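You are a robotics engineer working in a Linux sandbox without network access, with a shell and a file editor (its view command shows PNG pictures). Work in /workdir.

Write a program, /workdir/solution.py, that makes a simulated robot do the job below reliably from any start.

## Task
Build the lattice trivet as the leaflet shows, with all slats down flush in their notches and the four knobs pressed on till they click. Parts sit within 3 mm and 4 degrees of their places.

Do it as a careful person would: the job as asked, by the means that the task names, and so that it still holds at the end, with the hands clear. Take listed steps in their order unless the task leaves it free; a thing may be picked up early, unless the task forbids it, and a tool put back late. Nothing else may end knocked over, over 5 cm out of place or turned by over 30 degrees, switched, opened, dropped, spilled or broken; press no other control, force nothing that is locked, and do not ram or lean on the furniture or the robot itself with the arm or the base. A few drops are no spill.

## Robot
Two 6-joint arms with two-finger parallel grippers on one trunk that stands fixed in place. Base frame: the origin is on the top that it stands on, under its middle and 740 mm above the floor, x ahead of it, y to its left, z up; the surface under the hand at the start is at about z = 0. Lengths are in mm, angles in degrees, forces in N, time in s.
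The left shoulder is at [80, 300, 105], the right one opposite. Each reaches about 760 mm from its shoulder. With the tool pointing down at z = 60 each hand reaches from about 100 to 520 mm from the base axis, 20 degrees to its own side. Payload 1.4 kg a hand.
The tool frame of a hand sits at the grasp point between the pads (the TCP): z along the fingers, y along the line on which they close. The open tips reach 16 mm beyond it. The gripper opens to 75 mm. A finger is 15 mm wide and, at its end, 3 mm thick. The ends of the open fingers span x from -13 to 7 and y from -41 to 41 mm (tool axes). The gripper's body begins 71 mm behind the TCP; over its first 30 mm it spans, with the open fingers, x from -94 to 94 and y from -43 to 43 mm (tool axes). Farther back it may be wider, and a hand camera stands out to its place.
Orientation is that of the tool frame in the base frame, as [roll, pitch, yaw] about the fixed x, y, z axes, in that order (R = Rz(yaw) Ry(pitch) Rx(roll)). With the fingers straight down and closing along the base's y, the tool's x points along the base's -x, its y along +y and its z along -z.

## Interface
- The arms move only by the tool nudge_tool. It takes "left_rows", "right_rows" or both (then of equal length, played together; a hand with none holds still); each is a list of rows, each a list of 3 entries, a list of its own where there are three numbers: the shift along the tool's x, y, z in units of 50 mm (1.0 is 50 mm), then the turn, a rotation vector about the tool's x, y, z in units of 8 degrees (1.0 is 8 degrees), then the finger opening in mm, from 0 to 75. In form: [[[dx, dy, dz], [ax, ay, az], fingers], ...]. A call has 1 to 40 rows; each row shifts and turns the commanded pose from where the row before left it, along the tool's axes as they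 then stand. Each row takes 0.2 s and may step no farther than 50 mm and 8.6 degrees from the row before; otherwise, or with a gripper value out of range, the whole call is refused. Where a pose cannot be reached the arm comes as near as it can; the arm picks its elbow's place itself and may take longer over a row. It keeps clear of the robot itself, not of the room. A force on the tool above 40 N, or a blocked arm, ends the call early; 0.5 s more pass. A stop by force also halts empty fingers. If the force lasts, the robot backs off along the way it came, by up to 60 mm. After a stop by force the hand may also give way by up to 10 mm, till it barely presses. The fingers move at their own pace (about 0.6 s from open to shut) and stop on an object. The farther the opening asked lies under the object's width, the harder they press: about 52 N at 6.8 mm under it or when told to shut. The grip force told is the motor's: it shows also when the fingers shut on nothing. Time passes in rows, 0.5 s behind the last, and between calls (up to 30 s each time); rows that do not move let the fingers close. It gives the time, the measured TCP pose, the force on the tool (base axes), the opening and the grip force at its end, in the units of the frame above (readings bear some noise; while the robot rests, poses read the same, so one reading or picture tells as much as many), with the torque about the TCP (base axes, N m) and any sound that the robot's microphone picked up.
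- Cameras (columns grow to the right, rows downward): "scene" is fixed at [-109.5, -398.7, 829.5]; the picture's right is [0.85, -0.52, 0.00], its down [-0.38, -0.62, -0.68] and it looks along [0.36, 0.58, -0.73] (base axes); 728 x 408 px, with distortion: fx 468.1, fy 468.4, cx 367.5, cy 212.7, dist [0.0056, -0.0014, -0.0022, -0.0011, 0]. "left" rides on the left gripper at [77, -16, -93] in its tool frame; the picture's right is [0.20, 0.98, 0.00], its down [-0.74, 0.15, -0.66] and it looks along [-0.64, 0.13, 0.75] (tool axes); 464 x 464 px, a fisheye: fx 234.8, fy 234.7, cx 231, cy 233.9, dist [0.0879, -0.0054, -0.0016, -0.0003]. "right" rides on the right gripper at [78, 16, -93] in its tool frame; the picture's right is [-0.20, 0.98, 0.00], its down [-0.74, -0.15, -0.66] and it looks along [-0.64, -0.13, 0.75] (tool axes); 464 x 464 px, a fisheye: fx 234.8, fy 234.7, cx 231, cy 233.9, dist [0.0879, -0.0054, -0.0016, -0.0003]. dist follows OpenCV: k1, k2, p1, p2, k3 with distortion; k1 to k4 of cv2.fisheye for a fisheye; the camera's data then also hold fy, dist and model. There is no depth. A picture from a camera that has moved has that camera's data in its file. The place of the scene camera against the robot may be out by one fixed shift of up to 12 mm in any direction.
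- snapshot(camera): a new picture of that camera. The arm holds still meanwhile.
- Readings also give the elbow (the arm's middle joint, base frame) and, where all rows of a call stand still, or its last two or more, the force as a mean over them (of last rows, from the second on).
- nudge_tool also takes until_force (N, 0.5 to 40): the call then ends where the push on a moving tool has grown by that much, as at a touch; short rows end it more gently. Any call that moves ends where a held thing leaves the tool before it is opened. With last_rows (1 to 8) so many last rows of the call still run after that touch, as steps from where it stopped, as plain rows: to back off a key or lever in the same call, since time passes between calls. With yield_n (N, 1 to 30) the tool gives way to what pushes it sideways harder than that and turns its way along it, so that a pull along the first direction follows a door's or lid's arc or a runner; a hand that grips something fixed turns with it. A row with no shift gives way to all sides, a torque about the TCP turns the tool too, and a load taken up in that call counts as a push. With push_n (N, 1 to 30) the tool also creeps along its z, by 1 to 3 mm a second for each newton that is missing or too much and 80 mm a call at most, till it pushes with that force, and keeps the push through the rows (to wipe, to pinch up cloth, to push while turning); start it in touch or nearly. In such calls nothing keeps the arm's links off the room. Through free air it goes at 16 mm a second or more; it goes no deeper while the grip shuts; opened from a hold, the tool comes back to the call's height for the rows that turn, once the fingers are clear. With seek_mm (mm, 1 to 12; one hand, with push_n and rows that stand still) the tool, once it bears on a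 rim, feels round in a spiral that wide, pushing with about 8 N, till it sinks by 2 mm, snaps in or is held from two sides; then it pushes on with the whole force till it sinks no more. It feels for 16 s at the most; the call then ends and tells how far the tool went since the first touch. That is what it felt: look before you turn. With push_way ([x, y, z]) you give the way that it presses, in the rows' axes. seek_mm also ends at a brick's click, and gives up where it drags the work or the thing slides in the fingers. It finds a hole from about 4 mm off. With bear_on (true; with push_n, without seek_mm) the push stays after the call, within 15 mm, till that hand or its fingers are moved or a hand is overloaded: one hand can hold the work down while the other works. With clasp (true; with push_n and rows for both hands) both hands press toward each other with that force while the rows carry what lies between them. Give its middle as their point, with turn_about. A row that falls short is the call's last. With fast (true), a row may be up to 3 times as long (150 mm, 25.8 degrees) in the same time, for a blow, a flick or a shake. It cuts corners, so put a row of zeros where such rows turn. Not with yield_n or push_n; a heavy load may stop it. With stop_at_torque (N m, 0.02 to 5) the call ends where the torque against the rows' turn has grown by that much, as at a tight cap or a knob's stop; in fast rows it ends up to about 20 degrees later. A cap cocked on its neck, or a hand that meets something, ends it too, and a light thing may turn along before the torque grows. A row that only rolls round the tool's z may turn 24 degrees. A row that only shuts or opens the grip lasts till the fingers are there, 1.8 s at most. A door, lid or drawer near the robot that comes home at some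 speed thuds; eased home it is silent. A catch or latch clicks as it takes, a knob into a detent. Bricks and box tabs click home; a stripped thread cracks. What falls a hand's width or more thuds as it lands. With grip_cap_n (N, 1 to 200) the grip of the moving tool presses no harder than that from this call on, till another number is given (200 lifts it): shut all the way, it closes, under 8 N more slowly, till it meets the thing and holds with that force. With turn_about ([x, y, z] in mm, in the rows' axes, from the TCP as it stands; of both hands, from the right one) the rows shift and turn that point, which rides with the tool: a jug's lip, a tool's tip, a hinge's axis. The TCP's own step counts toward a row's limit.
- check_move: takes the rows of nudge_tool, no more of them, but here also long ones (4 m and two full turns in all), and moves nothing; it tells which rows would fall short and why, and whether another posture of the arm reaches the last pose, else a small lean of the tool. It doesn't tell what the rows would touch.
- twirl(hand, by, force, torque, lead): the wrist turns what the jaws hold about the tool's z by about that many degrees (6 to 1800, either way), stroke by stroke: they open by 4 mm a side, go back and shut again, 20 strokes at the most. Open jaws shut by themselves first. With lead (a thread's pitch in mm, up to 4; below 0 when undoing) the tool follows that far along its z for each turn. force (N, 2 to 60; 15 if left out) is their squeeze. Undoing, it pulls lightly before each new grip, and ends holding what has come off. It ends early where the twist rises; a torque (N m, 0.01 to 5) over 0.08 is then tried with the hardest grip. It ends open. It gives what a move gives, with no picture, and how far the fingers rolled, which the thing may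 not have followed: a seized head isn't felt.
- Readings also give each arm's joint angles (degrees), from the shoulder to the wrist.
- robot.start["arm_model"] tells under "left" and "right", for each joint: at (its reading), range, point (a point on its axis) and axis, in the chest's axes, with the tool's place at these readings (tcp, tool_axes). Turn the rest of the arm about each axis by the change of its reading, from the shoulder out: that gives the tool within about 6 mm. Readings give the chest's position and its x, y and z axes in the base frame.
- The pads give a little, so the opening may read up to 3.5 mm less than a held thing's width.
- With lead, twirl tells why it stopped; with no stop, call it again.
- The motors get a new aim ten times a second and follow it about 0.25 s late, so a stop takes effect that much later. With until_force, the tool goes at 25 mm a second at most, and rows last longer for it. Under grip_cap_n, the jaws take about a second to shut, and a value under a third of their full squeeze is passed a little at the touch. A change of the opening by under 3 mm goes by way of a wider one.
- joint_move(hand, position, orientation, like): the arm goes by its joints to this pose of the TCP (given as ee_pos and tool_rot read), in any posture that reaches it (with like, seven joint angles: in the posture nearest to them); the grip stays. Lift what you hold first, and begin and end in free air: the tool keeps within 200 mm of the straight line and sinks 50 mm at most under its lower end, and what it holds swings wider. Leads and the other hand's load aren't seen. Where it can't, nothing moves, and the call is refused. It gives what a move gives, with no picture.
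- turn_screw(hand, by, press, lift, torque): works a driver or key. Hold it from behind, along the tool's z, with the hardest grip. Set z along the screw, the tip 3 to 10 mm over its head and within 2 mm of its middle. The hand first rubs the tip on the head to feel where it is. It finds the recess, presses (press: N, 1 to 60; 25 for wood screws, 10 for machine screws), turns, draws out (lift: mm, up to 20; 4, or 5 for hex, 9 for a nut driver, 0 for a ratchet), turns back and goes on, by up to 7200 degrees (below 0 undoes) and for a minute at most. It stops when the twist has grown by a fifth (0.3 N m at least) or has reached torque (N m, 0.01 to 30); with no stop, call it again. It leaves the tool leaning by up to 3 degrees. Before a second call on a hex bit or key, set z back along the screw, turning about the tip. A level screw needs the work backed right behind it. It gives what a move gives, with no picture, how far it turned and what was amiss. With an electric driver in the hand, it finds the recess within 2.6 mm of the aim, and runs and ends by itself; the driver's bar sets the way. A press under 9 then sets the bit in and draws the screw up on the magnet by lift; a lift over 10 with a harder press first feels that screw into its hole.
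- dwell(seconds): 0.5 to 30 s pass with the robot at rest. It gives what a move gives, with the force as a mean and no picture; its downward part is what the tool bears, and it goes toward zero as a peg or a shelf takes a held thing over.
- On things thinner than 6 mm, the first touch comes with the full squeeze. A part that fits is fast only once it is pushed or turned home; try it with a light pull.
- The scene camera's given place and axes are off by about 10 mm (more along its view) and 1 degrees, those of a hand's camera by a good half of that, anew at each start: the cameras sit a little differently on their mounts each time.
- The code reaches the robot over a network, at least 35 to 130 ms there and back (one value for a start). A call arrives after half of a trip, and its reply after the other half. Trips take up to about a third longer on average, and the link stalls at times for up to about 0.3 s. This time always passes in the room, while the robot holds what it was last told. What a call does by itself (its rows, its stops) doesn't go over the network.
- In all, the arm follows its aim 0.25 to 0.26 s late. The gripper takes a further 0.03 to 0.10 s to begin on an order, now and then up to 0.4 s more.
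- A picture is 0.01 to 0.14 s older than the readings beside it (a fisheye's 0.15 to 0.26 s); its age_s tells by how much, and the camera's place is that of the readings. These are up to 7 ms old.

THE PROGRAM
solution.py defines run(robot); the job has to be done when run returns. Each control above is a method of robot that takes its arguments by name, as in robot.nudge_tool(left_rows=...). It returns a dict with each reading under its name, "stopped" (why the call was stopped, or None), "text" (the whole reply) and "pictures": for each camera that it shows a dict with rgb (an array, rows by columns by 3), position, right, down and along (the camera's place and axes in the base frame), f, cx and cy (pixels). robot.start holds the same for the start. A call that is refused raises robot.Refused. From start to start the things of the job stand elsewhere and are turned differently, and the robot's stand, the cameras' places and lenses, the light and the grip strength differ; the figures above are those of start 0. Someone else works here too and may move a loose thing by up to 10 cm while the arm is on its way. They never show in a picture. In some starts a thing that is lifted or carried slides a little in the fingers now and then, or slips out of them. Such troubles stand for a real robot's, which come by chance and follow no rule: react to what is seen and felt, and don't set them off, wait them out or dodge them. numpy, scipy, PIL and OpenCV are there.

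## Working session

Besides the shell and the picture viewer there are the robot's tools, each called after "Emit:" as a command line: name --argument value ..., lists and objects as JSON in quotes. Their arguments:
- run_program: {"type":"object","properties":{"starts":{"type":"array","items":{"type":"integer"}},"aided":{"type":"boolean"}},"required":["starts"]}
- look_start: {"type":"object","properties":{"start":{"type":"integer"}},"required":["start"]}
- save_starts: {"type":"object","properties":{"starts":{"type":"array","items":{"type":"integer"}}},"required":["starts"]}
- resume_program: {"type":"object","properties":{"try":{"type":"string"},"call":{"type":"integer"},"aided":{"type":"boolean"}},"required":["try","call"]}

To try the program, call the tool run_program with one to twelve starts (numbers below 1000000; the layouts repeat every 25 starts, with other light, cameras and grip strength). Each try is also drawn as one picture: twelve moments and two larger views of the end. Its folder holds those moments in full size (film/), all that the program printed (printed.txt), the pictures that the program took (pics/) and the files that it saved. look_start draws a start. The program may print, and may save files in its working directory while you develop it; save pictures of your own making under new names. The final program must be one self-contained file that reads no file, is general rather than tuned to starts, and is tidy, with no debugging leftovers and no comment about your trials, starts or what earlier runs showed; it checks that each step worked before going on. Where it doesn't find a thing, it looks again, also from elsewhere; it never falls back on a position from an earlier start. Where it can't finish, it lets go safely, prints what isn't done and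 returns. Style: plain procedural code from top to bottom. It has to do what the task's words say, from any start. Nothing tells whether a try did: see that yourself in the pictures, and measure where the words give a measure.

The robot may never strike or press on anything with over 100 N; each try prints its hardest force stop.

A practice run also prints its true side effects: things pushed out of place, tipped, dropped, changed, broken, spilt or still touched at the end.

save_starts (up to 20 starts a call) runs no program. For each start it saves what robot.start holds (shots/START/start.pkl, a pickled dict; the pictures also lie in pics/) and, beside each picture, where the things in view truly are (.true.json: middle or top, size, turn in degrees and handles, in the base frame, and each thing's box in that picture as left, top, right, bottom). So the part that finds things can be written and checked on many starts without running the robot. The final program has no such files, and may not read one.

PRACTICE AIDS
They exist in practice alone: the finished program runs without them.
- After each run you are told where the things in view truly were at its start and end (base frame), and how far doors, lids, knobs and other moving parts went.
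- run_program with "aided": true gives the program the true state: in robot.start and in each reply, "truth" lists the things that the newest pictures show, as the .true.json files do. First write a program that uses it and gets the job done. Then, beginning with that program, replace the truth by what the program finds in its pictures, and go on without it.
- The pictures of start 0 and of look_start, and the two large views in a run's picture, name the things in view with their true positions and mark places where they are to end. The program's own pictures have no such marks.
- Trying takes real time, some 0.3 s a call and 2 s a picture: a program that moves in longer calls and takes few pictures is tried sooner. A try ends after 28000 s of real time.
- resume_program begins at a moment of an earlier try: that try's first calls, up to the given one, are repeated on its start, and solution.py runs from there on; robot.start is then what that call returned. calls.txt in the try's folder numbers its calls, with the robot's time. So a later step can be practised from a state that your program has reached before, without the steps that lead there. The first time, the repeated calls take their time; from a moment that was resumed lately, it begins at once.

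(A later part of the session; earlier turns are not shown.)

```bash
cd /workdir; cat dev/p1_geom.py dev/p2_arm.py dev/p3_see.py dev/p4_move.py
```

```text
"""Builds the lattice trivet: four long slats, three pale and two red short slats, four corner knobs.

Lengths are in mm and angles in degrees. A pose is a 4 x 4 matrix; most helpers also take stacks of them.
A slat's own x runs along it, and the origin of every part lies under its middle.
"""
from contextlib import suppress
from functools import cache
from itertools import islice, pairwise, permutations

import cv2
import numpy as np
from numpy.linalg import inv, norm
from scipy.optimize import least_squares
from scipy.spatial import KDTree
from scipy.spatial.transform import Rotation

FRAME_LENGTH, FRAME_WIDTH, RAIL_WIDTH, RAIL_HEIGHT = 250, 200, 18, 28
SLAT_WIDTH, SLAT_HEIGHT, NOTCH_WIDTH, CHAMFER = 12, 20, 12.8, 1.2
SEAT_HEIGHT, PIN_HEIGHT, KNOB_HEIGHT = 8, 8, 22
KNOB_AXES, KNOB_MIDDLE = np.array([10.7, 10.7, 13.1]), np.array([0., 0, 9])
LONG_SLOTS = np.array([-54., -18, 18, 54])
SHORT_SLOTS = np.array([-76., -38, 0, 38, 76])
PINS = np.array([[114., 91], [114, -91], [-114, -91], [-114, 91]])
END_RAIL, SIDE_RAIL = (FRAME_LENGTH - RAIL_WIDTH) / 2, (FRAME_WIDTH - RAIL_WIDTH) / 2
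LENGTH = {'long': 250, 'pale': 200, 'red': 200, 'knob': 22}
COUNT = {'long': 4, 'pale': 3, 'red': 2, 'knob': 4}
LEAFLET_WIDTH, LEAFLET_HEIGHT, LEAFLET_LEAN = 420, 297, 27


class Trouble(Exception):
    """A step did not work out."""


class Lost(Trouble):
    """A thing is not where it was seen last."""


# ---------------------------------------------------------------- poses

def pose(shift=(0, 0, 0), turn=(0, 0, 0)):
    """The pose with this place and this rotation vector."""
    shift, turn = np.asarray(shift, float), np.asarray(turn, float)
    T = np.zeros(np.broadcast_shapes(shift.shape, turn.shape)[:-1] + (4, 4))
    matrices = Rotation.from_rotvec(np.radians(turn.reshape(-1, 3))).as_matrix()
    T[..., :3, :3] = matrices.reshape(turn.shape[:-1] + (3, 3))
    T[..., :3, 3] = shift
    T[..., 3, 3] = 1
    return T


def pose_of_axes(position, axes):
    return pose(position, np.degrees(Rotation.from_matrix(np.transpose(axes)).as_rotvec()))


def level(x, y, yaw, z=0):
    return pose([x, y, z], [0, 0, yaw])


def yaw_of(T):
    return np.degrees(np.arctan2(T[..., 1, 0], T[..., 0, 0]))


def wrap(angle, period=360):
    return (angle + period / 2) % period - period / 2


def apply(T, points):
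    return np.asarray(points, float) @ np.swapaxes(T[..., :3, :3], -1, -2) + T[..., None, :3, 3]


def gap(A, B=np.eye(4)):
    """The shift and the rotation vector that lead from pose B to pose A."""
    turn = A[..., :3, :3] @ np.swapaxes(B[..., :3, :3], -1, -2)
    vector = Rotation.from_matrix(turn.reshape(-1, 3, 3)).as_rotvec().reshape(turn.shape[:-1])
    return np.concatenate([A[..., :3, 3] - B[..., :3, 3], np.degrees(vector)], -1)


def grid(*axes):
    return np.stack(np.meshgrid(*axes, indexing='ij'), -1).reshape(-1, len(axes)).astype(float)


DOWN = pose(turn=[0, 180, 0])
HALF_TURN = pose(turn=[0, 0, 180])


# ---------------------------------------------------------------- arm model

JOINTS = [0, 1, 3, 4, 5, 6]
HOME = np.array([0., 0, 90, 0, 90, 0])
FOLDED = np.array([0., -30, 75, 80, 90, 0])
TIP = 16
FINGER_Z = np.array([16., 8, -4, -12, -25, -50])
FINGER_THICKNESS = np.array([2.5, 4.1, 6.1, 7.8, 13.2, 23.6])
FINGER_FRONT = 7
FINGER_BACK = np.array([-3.9, -11.4, -21, -26, -35, -55])
CAMERA_PLACE = {'left': [77, -16, -93], 'right': [77, 16, -93]}
BASE_PLATE = np.array([[-38, -100, 0], [38, 100, 20]])


def make_arm(robot, name):
    """The arm's model, restated for the posture HOME, in which all its axes lie along those of the base."""
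    start = robot.start
    model, chest = start['arm_model'][name], np.array(start['chest position'])
    given = {'home': np.array(model['at'])[JOINTS], 'point': np.array(model['point'])[JOINTS] + chest,
             'axis': np.array(model['axis'])[JOINTS], 'tool': pose_of_axes(model['tcp'] + chest, model['tool_axes'])}
    moves = links(given, HOME)
    points, tool = apply(moves, given['point'][:, None])[:, 0], tool_pose(given, HOME)
    points[:, 1] = tool[1, 3] = points[0, 1]
    points[5, 2] = points[3, 2]
    arm = {'robot': robot, 'name': name, 'home': HOME, 'range': np.array(model['range'])[JOINTS], 'point': points,
           'axis': np.round(moves[:, :3, :3] @ given['axis'][..., None])[..., 0], 'tool': pose(tool[:3, 3], [0, 90, 0]),
           'errors': np.zeros(9), 'lag': np.array([[.5, .7, .9, .7, .7, .7]] * 2),
           'known': False, 'tours': 0, 'opening': 75, 'load': None, 'clicked': False, 'sent to': [], 'unlucky': []}
    take_reading(arm, start)
    arm['aim'] = arm['read']
    arm['goal'] = arm['q']
    arm['camera'] = arm['given camera'] = inv(arm['read']) @ given_camera(start['pictures'][name])
    return arm


def given_camera(picture):
    return pose_of_axes(picture['position'], [picture['right'], picture['down'], picture['along']])


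def links(arm, q):
    """How each link has moved from the posture in which the model is given."""
    moves = pose(arm['point'], (q - arm['home'])[..., None] * arm['axis']) @ pose(-arm['point'])
    for i in range(1, 6):
        moves[..., i, :, :] = moves[..., i - 1, :, :] @ moves[..., i, :, :]
    return moves


def tool_pose(arm, q):
    return links(arm, q)[..., 5, :, :] @ arm['tool']


def jacobian(arm, q):
    """How the tool shifts and turns for a degree of each joint."""
    moves = links(arm, q)
    tcp = (moves[..., 5, :, :] @ arm['tool'])[..., None, :3, 3]
    axes = (moves[..., :3, :3] @ arm['axis'][..., None])[..., 0]
    points = apply(moves, arm['point'][:, None])[..., 0, :]
    return np.swapaxes(np.concatenate([np.radians(np.cross(axes, tcp - points)), axes], -1), -1, -2)


def bearing(arm, point):
    offset = point[..., :2] - arm['point'][0, :2]
    return np.degrees(np.arctan2(offset[..., 1], offset[..., 0]))


def distance(arm, point):
    return norm(point[..., :2] - arm['point'][0, :2], axis=-1)


def solve(arm, T):
    """The joint angles for tool pose T, and by how many degrees they keep off their ends (below 0: out of reach).

    Points in the arm's upright plane are complex numbers: outwards and upwards.
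    """
    foot, shoulder, elbow, bend = arm['point'][:4] @ [1, 0, 1j]
    upper, fore, hand = elbow - shoulder, bend - elbow, arm['point'][4, 0] - bend.real
    moved = T @ inv(arm['tool'])
    wrist = apply(moved, arm['point'][3:4] + [hand, 0, 0])[..., 0, :]
    azimuth = bearing(arm, wrist)
    M = (pose(turn=-azimuth[..., None] * [0, 0, 1]) @ moved)[..., :3, :3]
    pitch, yaw = np.arctan2(-M[..., 2, 0], M[..., 0, 0]), np.arcsin(M[..., 1, 0].clip(-1, 1))
    span = foot.real + distance(arm, wrist) + 1j * wrist[..., 2] - hand * np.exp(-1j * pitch) - shoulder
    fold = np.arccos(np.clip((abs(span) ** 2 - abs(upper) ** 2 - abs(fore) ** 2) / 2 / abs(upper * fore), -1, 1))
    fold = fold - np.angle(upper / fore)
    lift = np.angle((upper + fore * np.exp(-1j * fold)) / span)
    turns = [np.radians(azimuth), lift, fold, pitch - lift - fold, yaw, np.arctan2(-M[..., 1, 2], M[..., 1, 1])]
    q = HOME + wrap(np.degrees(np.stack(turns, -1))) * arm['axis'].sum(1)
    spare = np.minimum(q - arm['range'][:, 0], arm['range'][:, 1] - q).min(-1)
    return q, np.minimum(spare, (abs(upper) + abs(fore) - abs(span)) / 2)


def joint_errors(arm, q, errors=None):
    """True minus read joint angles: a fixed offset each, and sag that grows with the lever."""
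    errors = arm['errors'] if errors is None else errors
    lever = jacobian(arm, q)[..., 2, :] / 5
    return errors[:6] + np.r_[0, errors[6:], 0, 0] * lever


def take_reading(arm, reply):
    name = arm['name']
    turn = Rotation.from_euler('xyz', reply[name + '_tool_rot'], degrees=True)
    arm['read'] = pose(reply[name + '_ee_pos'], np.degrees(turn.as_rotvec()))
    arm['read q'] = solve(arm, arm['read'])[0]
    arm['q'] = arm['read q'] + joint_errors(arm, arm['read q'])
    arm['pose'] = tool_pose(arm, arm['q'])
    arm['width'] = reply[name + '_grip_width']
    listen(arm, reply)


def listen(arm, reply):
    arm['clicked'] |= any(sound in str(reply.get('heard')) for sound in ('snap', 'click'))


def motor_angles(arm, q):
    return q - joint_errors(arm, q - joint_errors(arm, q))


def polar_pose(arm, azimuth, radius, height, roll=0, lean=0):
    """A tool pose given from the arm's own axis; a lean points the fingers outwards."""
    azimuth, radius, height, roll, lean = np.broadcast_arrays(azimuth, radius, height, roll, lean)
    nil = 0 * azimuth
    return (pose(arm['point'][0] * [1, 1, 0], np.stack([nil, nil, azimuth], -1))
            @ pose(np.stack([radius, nil, height], -1), np.stack([nil, -lean, nil], -1))
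            @ pose(turn=np.stack([nil, nil, roll], -1)) @ DOWN)


# ---------------------------------------------------------------- shapes

def notched_bar(length, width, height, notches, floor):
    """Edges and solid boxes (low corner, high corner) of a bar along x whose notches open upwards."""
    half, lip = NOTCH_WIDTH / 2, height - CHAMFER
    outline = [(-length / 2, 0), (-length / 2, height)]
    for x in notches:
        outline += [(x - half - CHAMFER, height), (x - half, lip), (x - half, floor),
                    (x + half, floor), (x + half, lip), (x + half + CHAMFER, height)]
    outline += [(length / 2, height), (length / 2, 0)]
    edges = []
    for (x0, z0), (x1, z1) in zip(outline, outline[1:] + outline[:1]):
        edges += [[[x0, y, z0], [x1, y, z1]] for y in (-width / 2, width / 2)]
        edges += [[[x0, -width / 2, z0], [x0, width / 2, z0]]] * (z0 != lip)
    teeth = zip([-length / 2, *(notches + half)], [*(notches - half), length / 2])
    boxes = [[[a, -width / 2, 0], [b, width / 2, height]] for a, b in teeth]
    return {'edges': np.array(edges), 'boxes': np.array(boxes + [[[-length / 2, -width / 2, 0], [length / 2, width / 2, floor]]])}


def placed(shape, T):
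    """The shape at pose T, which turns it by right angles only."""
    return {'edges': apply(T, shape['edges']), 'boxes': np.sort(apply(T, shape['boxes']), axis=1)}


def joined(shapes):
    return {key: np.concatenate([shape[key] for shape in shapes]) for key in ('edges', 'boxes')}


def frame_shape():
    side = notched_bar(FRAME_LENGTH, RAIL_WIDTH, RAIL_HEIGHT, SHORT_SLOTS, SEAT_HEIGHT)
    end = notched_bar(FRAME_WIDTH - 2 * RAIL_WIDTH, RAIL_WIDTH, RAIL_HEIGHT, LONG_SLOTS, SEAT_HEIGHT)
    return joined([placed(side, level(0, y, 0)) for y in (SIDE_RAIL, -SIDE_RAIL)]
                  + [placed(end, level(x, 0, 90)) for x in (END_RAIL, -END_RAIL)])


def finger_lines(opening, side):
    """The front outer edge and the back inner edge of a finger, in the tool's axes."""
    front = np.column_stack([0 * FINGER_Z + FINGER_FRONT, side * (opening / 2 + FINGER_THICKNESS), FINGER_Z])
    return front, np.column_stack([FINGER_BACK, 0 * FINGER_Z + side * opening / 2, FINGER_Z])


def finger_shape(opening):
    lines = [line for side in (-1, 1) for line in finger_lines(opening, side)]
    edges = [[a, b] for line in lines for a, b in zip(line[:4], line[1:5])]
    return {'edges': np.array(edges), 'boxes': np.zeros((0, 2, 3))}


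FRAME = frame_shape()
SHORT_SLAT = placed(notched_bar(LENGTH['pale'], SLAT_WIDTH, SLAT_HEIGHT, LONG_SLOTS, SLAT_HEIGHT / 2),
                    pose([0, 0, SLAT_HEIGHT], [180, 0, 0]))
SHAPES = {'long': notched_bar(LENGTH['long'], SLAT_WIDTH, SLAT_HEIGHT, SHORT_SLOTS, SLAT_HEIGHT / 2),
          'pale': SHORT_SLAT, 'red': SHORT_SLAT}


def edge_points(edges, spacing):
    """Points along the edges, with the direction of the edge at each."""
    points, ways = [], []
    for a, b in edges:
        length = norm(b - a)
        count = int((length - 2) / spacing) + 1 if length > 3 else 0
        points += [a + (b - a) * (1 + (i + .5) / count * (length - 2)) / length for i in range(count)]
        ways += [(b - a) / length] * count
    return np.array(points), np.array(ways)


def hidden(points, eye, boxes):
    sight = (eye - points + 1e-9)[:, None]
    a, b = (boxes[:, 0] + .15 - points[:, None]) / sight, (boxes[:, 1] - .15 - points[:, None]) / sight
    enter, leave = np.minimum(a, b).max(2), np.maximum(a, b).min(2)
    return ((leave > enter) & (leave > 0) & (enter < 1)).any(1)


# ---------------------------------------------------------------- pictures

# log(red / green) and log(blue / green) against those of the table, and the spread of the first
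COLOURS = {'table': (0, 0, .07), 'knob': (.08, .25, .07), 'pale': (.23, -.1, .06),
           'frame': (.41, -.27, .08), 'long': (.37, .07, .08), 'red': (.82, -.02, .16)}
CHANNEL = {name: i for i, name in enumerate(COLOURS)}


def project(view, points):
    """Pixels of points given in the camera's axes."""
    k = view['dist']
    if view['model'] == 'fisheye':
        radius = norm(points[..., :2], axis=-1, keepdims=True) + 1e-9
        angle = np.minimum(np.arctan2(radius, points[..., 2:]), 1.6)
        flat = points[..., :2] / radius * angle * np.polyval([*k[3::-1], 1], angle ** 2)
    else:
        flat = points[..., :2] / np.maximum(points[..., 2:], 1)
        square = np.minimum((flat ** 2).sum(-1, keepdims=True), 2)
        tangential = np.array([k[3], k[2]])
        flat = flat * (np.polyval([k[4], k[1], k[0], 1], square) + 2 * flat @ tangential[:, None]) + square * tangential
    return flat * [view['f'], view['fy']] + [view['cx'], view['cy']]


def look_up(image, pixels):
    flat = pixels.reshape(-1, 2).astype(np.float32)
    rows = np.resize(flat, (len(flat) // 1024 + 1, 1024, 2))
    values = cv2.remap(image, rows, None, cv2.INTER_LINEAR, borderValue=0).reshape((-1,) + image.shape[2:])
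    return values[:len(flat)].reshape(pixels.shape[:-1] + image.shape[2:])


def blurred(image, sigma):
    return cv2.GaussianBlur(image.astype(np.float32), (0, 0), sigma)


def open_pixels(view, camera=None, opening=0):
    """1 where a picture shows the room, 0 at its rim and where it shows the camera's own hand."""
    mask = np.zeros(view['rgb'].shape[:2], np.uint8)
    mask[3:-3, 3:-3] = 1
    if camera is not None:
        rows, columns = np.indices(mask.shape)
        mask[np.hypot(columns - view['cx'], rows - view['cy']) > 1.1 * view['f']] = 0
        body = [[FINGER_FRONT, y * way, z] for z, way in ((-46, 1), (-250, -1)) for y in range(-90, 91, 10)]
        outlines = [np.round(project(view, apply(inv(camera), body))).astype(np.int32)]
        for side in (-1, 1):
            corners = np.vstack([*finger_lines(opening, side), [[FINGER_FRONT, side * opening / 2, TIP]]])
            outlines.append(cv2.convexHull(np.round(project(view, apply(inv(camera), corners))).astype(np.int32)))
        for outline in outlines:
            cv2.fillPoly(mask, [outline], 0)
            cv2.polylines(mask, [outline], True, 0, 5)
    return mask.astype(np.float32)


def colour_classes(view):
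    """For each pixel, how well it matches each of COLOURS, and how much brighter it is than the table.

    Glare bleaches a pale slat or a knob to the table's hue, but it stays brighter than what lies on both sides of it.
    """
    light = np.log(blurred(view['rgb'], .6) + 4)
    hue = light[..., ::2] - light[..., 1:2]
    table = (view['open'] > 0) & (hue[..., 0] < .2) & (hue[..., 1] < -.1) & (light[..., 1] > 3.5)
    if table.sum() < 200:
        return np.zeros(hue.shape[:2] + (len(COLOURS),), np.float32), light[..., 1] * 0
    table &= hue[..., 1] < np.percentile(hue[table][:, 1], 15) + .1
    hue = hue - np.median(hue[table], 0)
    misses = [(((hue - middle) / [across, .1]) ** 2).sum(-1) / 2 for *middle, across in COLOURS.values()]
    match = np.exp(-np.stack(misses, -1)) * view['open'][..., None]
    bright = light[..., 1] - np.median(light[..., 1][table])
    ridge = cv2.morphologyEx(light[..., 2], cv2.MORPH_TOPHAT, np.ones((33, 33)))
    red = view['rgb'][..., 0]
    bleached = (ridge > .1) & ((bright > .2) & ((hue[..., 0] > .08) | (red > 215)) | (red > 248))
    classes = match / (match.sum(-1, keepdims=True) + .02)
    classes[bleached] += classes[bleached, :1] * [-1, 1, 1, 0, 0, 0]
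    return classes.astype(np.float32), bright


def pixels_and_normals(view, T, points, ways):
    pixels = project(view, apply(T, points))
    along = project(view, apply(T, points + ways)) - pixels
    length = norm(along, axis=-1, keepdims=True) + 1e-9
    return pixels, along[..., ::-1] * [-1, 1] / length, length[..., 0]


def nearest_edges(image, pixels, normals, reach):
    """How far along each normal the best colour edge lies, and how strong it is."""
    offsets = np.arange(-reach - 1, reach + 1.01, .5)
    profile = look_up(image, pixels[:, None] + normals[:, None] * offsets[:, None])
    slope = norm(profile[:, 2:] - profile[:, :-2], axis=2)
    before, here, after = slope[:, :-2], slope[:, 1:-1], slope[:, 2:]
    offsets = offsets[2:-2]
    peaks = here * (here >= before) * (here >= after)
    best = np.arange(len(pixels)), np.argmax(peaks * np.exp(-(offsets / reach) ** 2), 1)
    fine = (before[best] - after[best]) / (before[best] - 2 * here[best] + after[best] - 1e-9)
    return offsets[best[1]] + np.clip(fine, -2, 2) / 4, peaks[best]


def crowded(pixels, normals):
    """Which points of an outline have another edge running so close by that the picture can't tell the two apart."""
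    away, near = KDTree(pixels).query(pixels, 8)
    across, alike = (abs((vectors * normals[:, None]).sum(-1)) for vectors in (pixels[near] - pixels[:, None], normals[near]))
    return ((away < 7) & (across > np.maximum(.5, away / 4)) & (across < 4) & (alike > .9)).any(1)


def fit_outline(view, outline, T, spread, reaches=(4, 3, 2, 1.5, 1.5)):
    """Draws an outline onto the picture's edges, starting at pose T in the camera's axes.

    outline(eye) gives the points that are in sight and their directions. spread tells how far the pose may be off
    along and about its own axes. Returns the pose and how many points, and which share of them, lie on an edge.
    """
    image, change = blurred(view['rgb'], .6), np.zeros(6)
    for reach in reaches:
        now = T @ pose(change[:3], change[3:])
        points, ways = outline(inv(now)[:3, 3])
        pixels, normals, length = pixels_and_normals(view, now, points, ways)
        usable = (look_up(view['open'], pixels) > .99) & (length > .2)
        if usable.sum() < 8:
            return now, 0, 0
        points, pixels, normals = points[usable], pixels[usable], normals[usable]
        offsets, strength = nearest_edges(image, pixels, normals, reach)
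        weights = np.clip((strength - 4) / 16, 0, 1) * np.where(crowded(pixels, normals), .02, 1)
        probes = change + np.eye(6) * .01
        moved = project(view, apply(T @ pose(probes[:, :3], probes[:, 3:]), points))
        J, step = ((moved - pixels) * normals).sum(-1).T / .01, np.zeros(6)
        prior = np.diag(1 / np.square(spread))
        for _ in range(6):
            trust = weights / (1 + ((J @ step - offsets) / (reach / 4)) ** 2)
            step = np.linalg.solve((J.T * trust) @ J + prior, (J.T * trust) @ offsets - prior @ change)
        change = change + step
    hits = (abs(J @ step - offsets) < .7) & (strength > 5.6)
    return T @ pose(change[:3], change[3:]), hits.sum(), hits.mean()


def outline_of(shape, cover=None, spacing=2):
    """The outline of a shape for fit_outline; cover is a further shape that hides parts of it."""
    points, ways = edge_points(shape['edges'], spacing)
    boxes = joined([shape, cover])['boxes'] if cover else shape['boxes']

    @cache
    def in_sight(*eye):
        seen = ~hidden(points, np.array(eye), boxes)
        return points[seen], ways[seen]
    return lambda eye: in_sight(*np.round(eye / 2) * 2)


def knob_outline(eye):
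    """The outline of a knob for fit_outline: that of an ellipsoid whose foot is cut off."""
    sight = (eye - KNOB_MIDDLE) / KNOB_AXES
    ahead, sine = sight / norm(sight), min(1 / norm(sight), .9)
    across = np.cross(ahead, [0, 1, 0]) / norm(np.cross(ahead, [0, 1, 0]))
    angles = np.linspace(0, 2 * np.pi, 72, endpoint=False)[:, None]
    spokes = np.cos(angles) * across + np.sin(angles) * np.cross(ahead, across)
    points = KNOB_MIDDLE + KNOB_AXES * (spokes * np.sqrt(1 - sine ** 2) + ahead * sine)
    ways, there = np.cross(ahead, spokes) * KNOB_AXES, points[:, 2] > .5
    return points[there], ways[there] / norm(ways[there], axis=1, keepdims=True)


def part_outline(kind, cover=None):
    return knob_outline if kind == 'knob' else outline_of(SHAPES[kind], cover)


def best_on_edges(view, outline, poses):
    """The one of these poses at which an outline lies best on the picture's edges."""
    points, ways = outline(inv(poses).mean(0)[:3, 3])
    shown = np.flatnonzero(look_up(view['open'], project(view, apply(poses.mean(0), points))) > .99)
    some = np.random.default_rng(0).permutation(shown)[:160]
    pixels, normals, _ = pixels_and_normals(view, poses, points[some], ways[some])
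    image = blurred(np.log(view['rgb'] + 8.), 1)
    steps = norm(look_up(image, pixels + 1.5 * normals) - look_up(image, pixels - 1.5 * normals), axis=-1)
    return poses[np.argmax((np.sqrt(steps) * look_up(view['open'], pixels)).sum(1))]


def locate(view, outline, T, changes, spread):
    """fit_outline from T, or from one of these changes to it if that does clearly better."""
    other = best_on_edges(view, outline, T @ pose(changes[:, :3], changes[:, 3:]))
    first, second = fit_outline(view, outline, T, spread), fit_outline(view, outline, other, spread)
    return second if second[1] > 1.04 * first[1] else first


def search(score, spread, rounds=15, count=300):
    """The six numbers that score best, found by drawing ever closer around the best of each round."""
    random = np.random.default_rng(0)
    mean, cover = np.zeros(6), np.diag(np.square(spread, dtype=float))
    for done in range(rounds):
        draws = random.multivariate_normal(mean, cover, count)
        best = draws[np.argsort(-score(draws, done / rounds))[:count // 10]]
        cover = .7 * (best - mean).T @ (best - mean) / len(best) + .3 * cover
        mean = best.mean(0)
    return mean


def camera_on_hand(arm, views):
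    """Where the hand's camera truly sits, from the open fingers, which stay put while the room goes by."""
    view = dict(views[0], rgb=np.mean([view['rgb'] for view in views], 0))
    view['open'] = open_pixels(view)
    outline = outline_of(finger_shape(75), spacing=1)
    shifts = grid(np.arange(-20, 21, 1.3), np.arange(-13, 14, 1.3), np.arange(-22, 21, 2))
    T = best_on_edges(view, outline_of(finger_shape(75), spacing=4), inv(arm['given camera']) @ pose(shifts))
    T, _, share = fit_outline(view, outline, T, [5, 5, 5, .6, .6, .6], (3, 2, 2, 1.5, 1.5))
    return inv(T), share
# ---------------------------------------------------------------- moving

def rows_for(arm, aims):
    steps = gap(inv(np.concatenate([[arm['aim']], aims[:-1]])) @ aims).round(5)
    return [[list(step[:3] / 50), list(step[3:] / 8), float(arm['opening'])] for step in steps]


def send(arm, angles, **options):
    """Plays one row for each set of motor angles."""
    aims = tool_pose(arm, np.array(angles))
    rows = rows_for(arm, aims)
    for first in range(0, len(rows), 40):
        reply = arm['robot'].nudge_tool(**{arm['name'] + '_rows': rows[first:first + 40]}, **options)
        arm['aim'] = aims[first:first + 40][-1]
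        take_reading(arm, reply)
        if reply['stopped'] or 'out of reach' in reply['text']:
            arm['goal'] = arm['q']
            anchor(arm)
            raise Trouble('the move was cut short: %s' % (reply['stopped'] or 'out of reach'))
    return reply


def anchor(arm):
    """Rows are relative, so their errors add up: this ties the robot's aim to the arm's goal again."""
    angles = motor_angles(arm, arm['goal'])
    arm['aim'] = tool_pose(arm, angles)
    with suppress(arm['robot'].Refused):
        take_reading(arm, arm['robot'].joint_move(
            hand=arm['name'], position=list(arm['aim'][:3, 3]), like=list(np.insert(angles, 2, 0)),
            orientation=list(Rotation.from_matrix(arm['aim'][:3, :3]).as_euler('xyz', degrees=True))))


def follow(arm, path, free=True):
    """Runs through true joint angles, leading each joint by the lag that its friction causes.

    A move through free air also teaches how large that lag is.
    """
    path = np.array(path)
    steps = np.diff(path, axis=0, prepend=[arm['goal']])
    way = np.clip(steps / .04, -1, 1)
    angles = motor_angles(arm, path)
    led = angles + way * np.where(way > 0, arm['lag'][0], arm['lag'][1])
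    arm['goal'] = path[-1]
    reply = send(arm, [*led, led[-1], led[-1], led[-1], angles[-1]])
    if free:
        short = np.clip((angles[-1] - arm['read q']) * way[-1], -1, 1) * (abs(steps[-4:].sum(0)) > .6)
        arm['lag'] = np.clip(arm['lag'] + .35 * short * [way[-1] > 0, way[-1] < 0], -1, 2.5)
    return reply


def swing(arm, a, b):
    """Joint angles for the rows of a move from a to b by the joints, if possible with the height changing evenly."""
    poses = tool_pose(arm, np.linspace(a, b, 12))
    steps = gap(poses[1:], poses[:-1])
    count = int(11 * max(norm(steps[:, :3], axis=1).max() / 40, norm(steps[:, 3:], axis=1).max() / 7)) + 5
    pace = np.minimum(1, np.minimum(np.arange(1, count + 1) / 3, np.arange(count, 0, -1) / 5))
    parts = np.cumsum(pace) / pace.sum()
    path = a + parts[:, None] * (b - a)
    between = tool_pose(arm, path)
    between[:, 2, 3] = np.interp(parts, [0, 1], poses[[0, -1], 2, 3])
    even, spare = solve(arm, between)
    return even if spare.min() >= 0 and abs(even - path).max() < 20 else path


def straight(arm, poses, pace=8, slack=1):
    """Joint angles for the rows of straight moves through tool poses, which may lie out of reach by slack."""
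    between = []
    for begin, end in pairwise(poses):
        way = gap(end, begin)
        parts = np.linspace(0, 1, int(max(norm(way[:3]) / pace, norm(way[3:]) / 3, 2)) + 2)[1:, None] * way
        between.append(pose(parts[:, :3] + begin[:3, 3], parts[:, 3:]) @ pose(turn=gap(begin)[3:]))
    path, spare = solve(arm, np.concatenate(between))
    if spare.min() < -slack:
        raise Trouble('a pose is out of reach')
    return path.clip(*arm['range'].T)


def move(arm, poses, pace=8, free=True, slack=1):
    return follow(arm, straight(arm, [tool_pose(arm, arm['goal']), *poses], pace, slack), free)


def run_up(arm, T):
    """Arrives at tool pose T from above with every joint sliding, which stick and slip spoil least."""
    path = straight(arm, [tool_pose(arm, arm['goal']), T], 12)
    q = path[-1]
    J = jacobian(arm, q)
    ways = grid([1], [1], *[[-1, 1]] * 4) * [1.1, 1.1 + 6 / abs(J[2, 1]), 1.1, 1.1, 1.1, 1.1]
    moved = ways @ J.T
    way = ways[np.argmin(norm(moved[:, :2], axis=1) + 2 * norm(moved[:, 3:], axis=1) + moved[:, 2] / 2)]
    back = path - np.linspace(0, 1, len(path))[:, None].clip(.6) * way
    follow(arm, [*back, *np.linspace(q - way, q, 5)[1:]])


def set_fingers(arm, opening):
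    arm['opening'] = opening
    send(arm, [motor_angles(arm, arm['goal'])] * 3)
```

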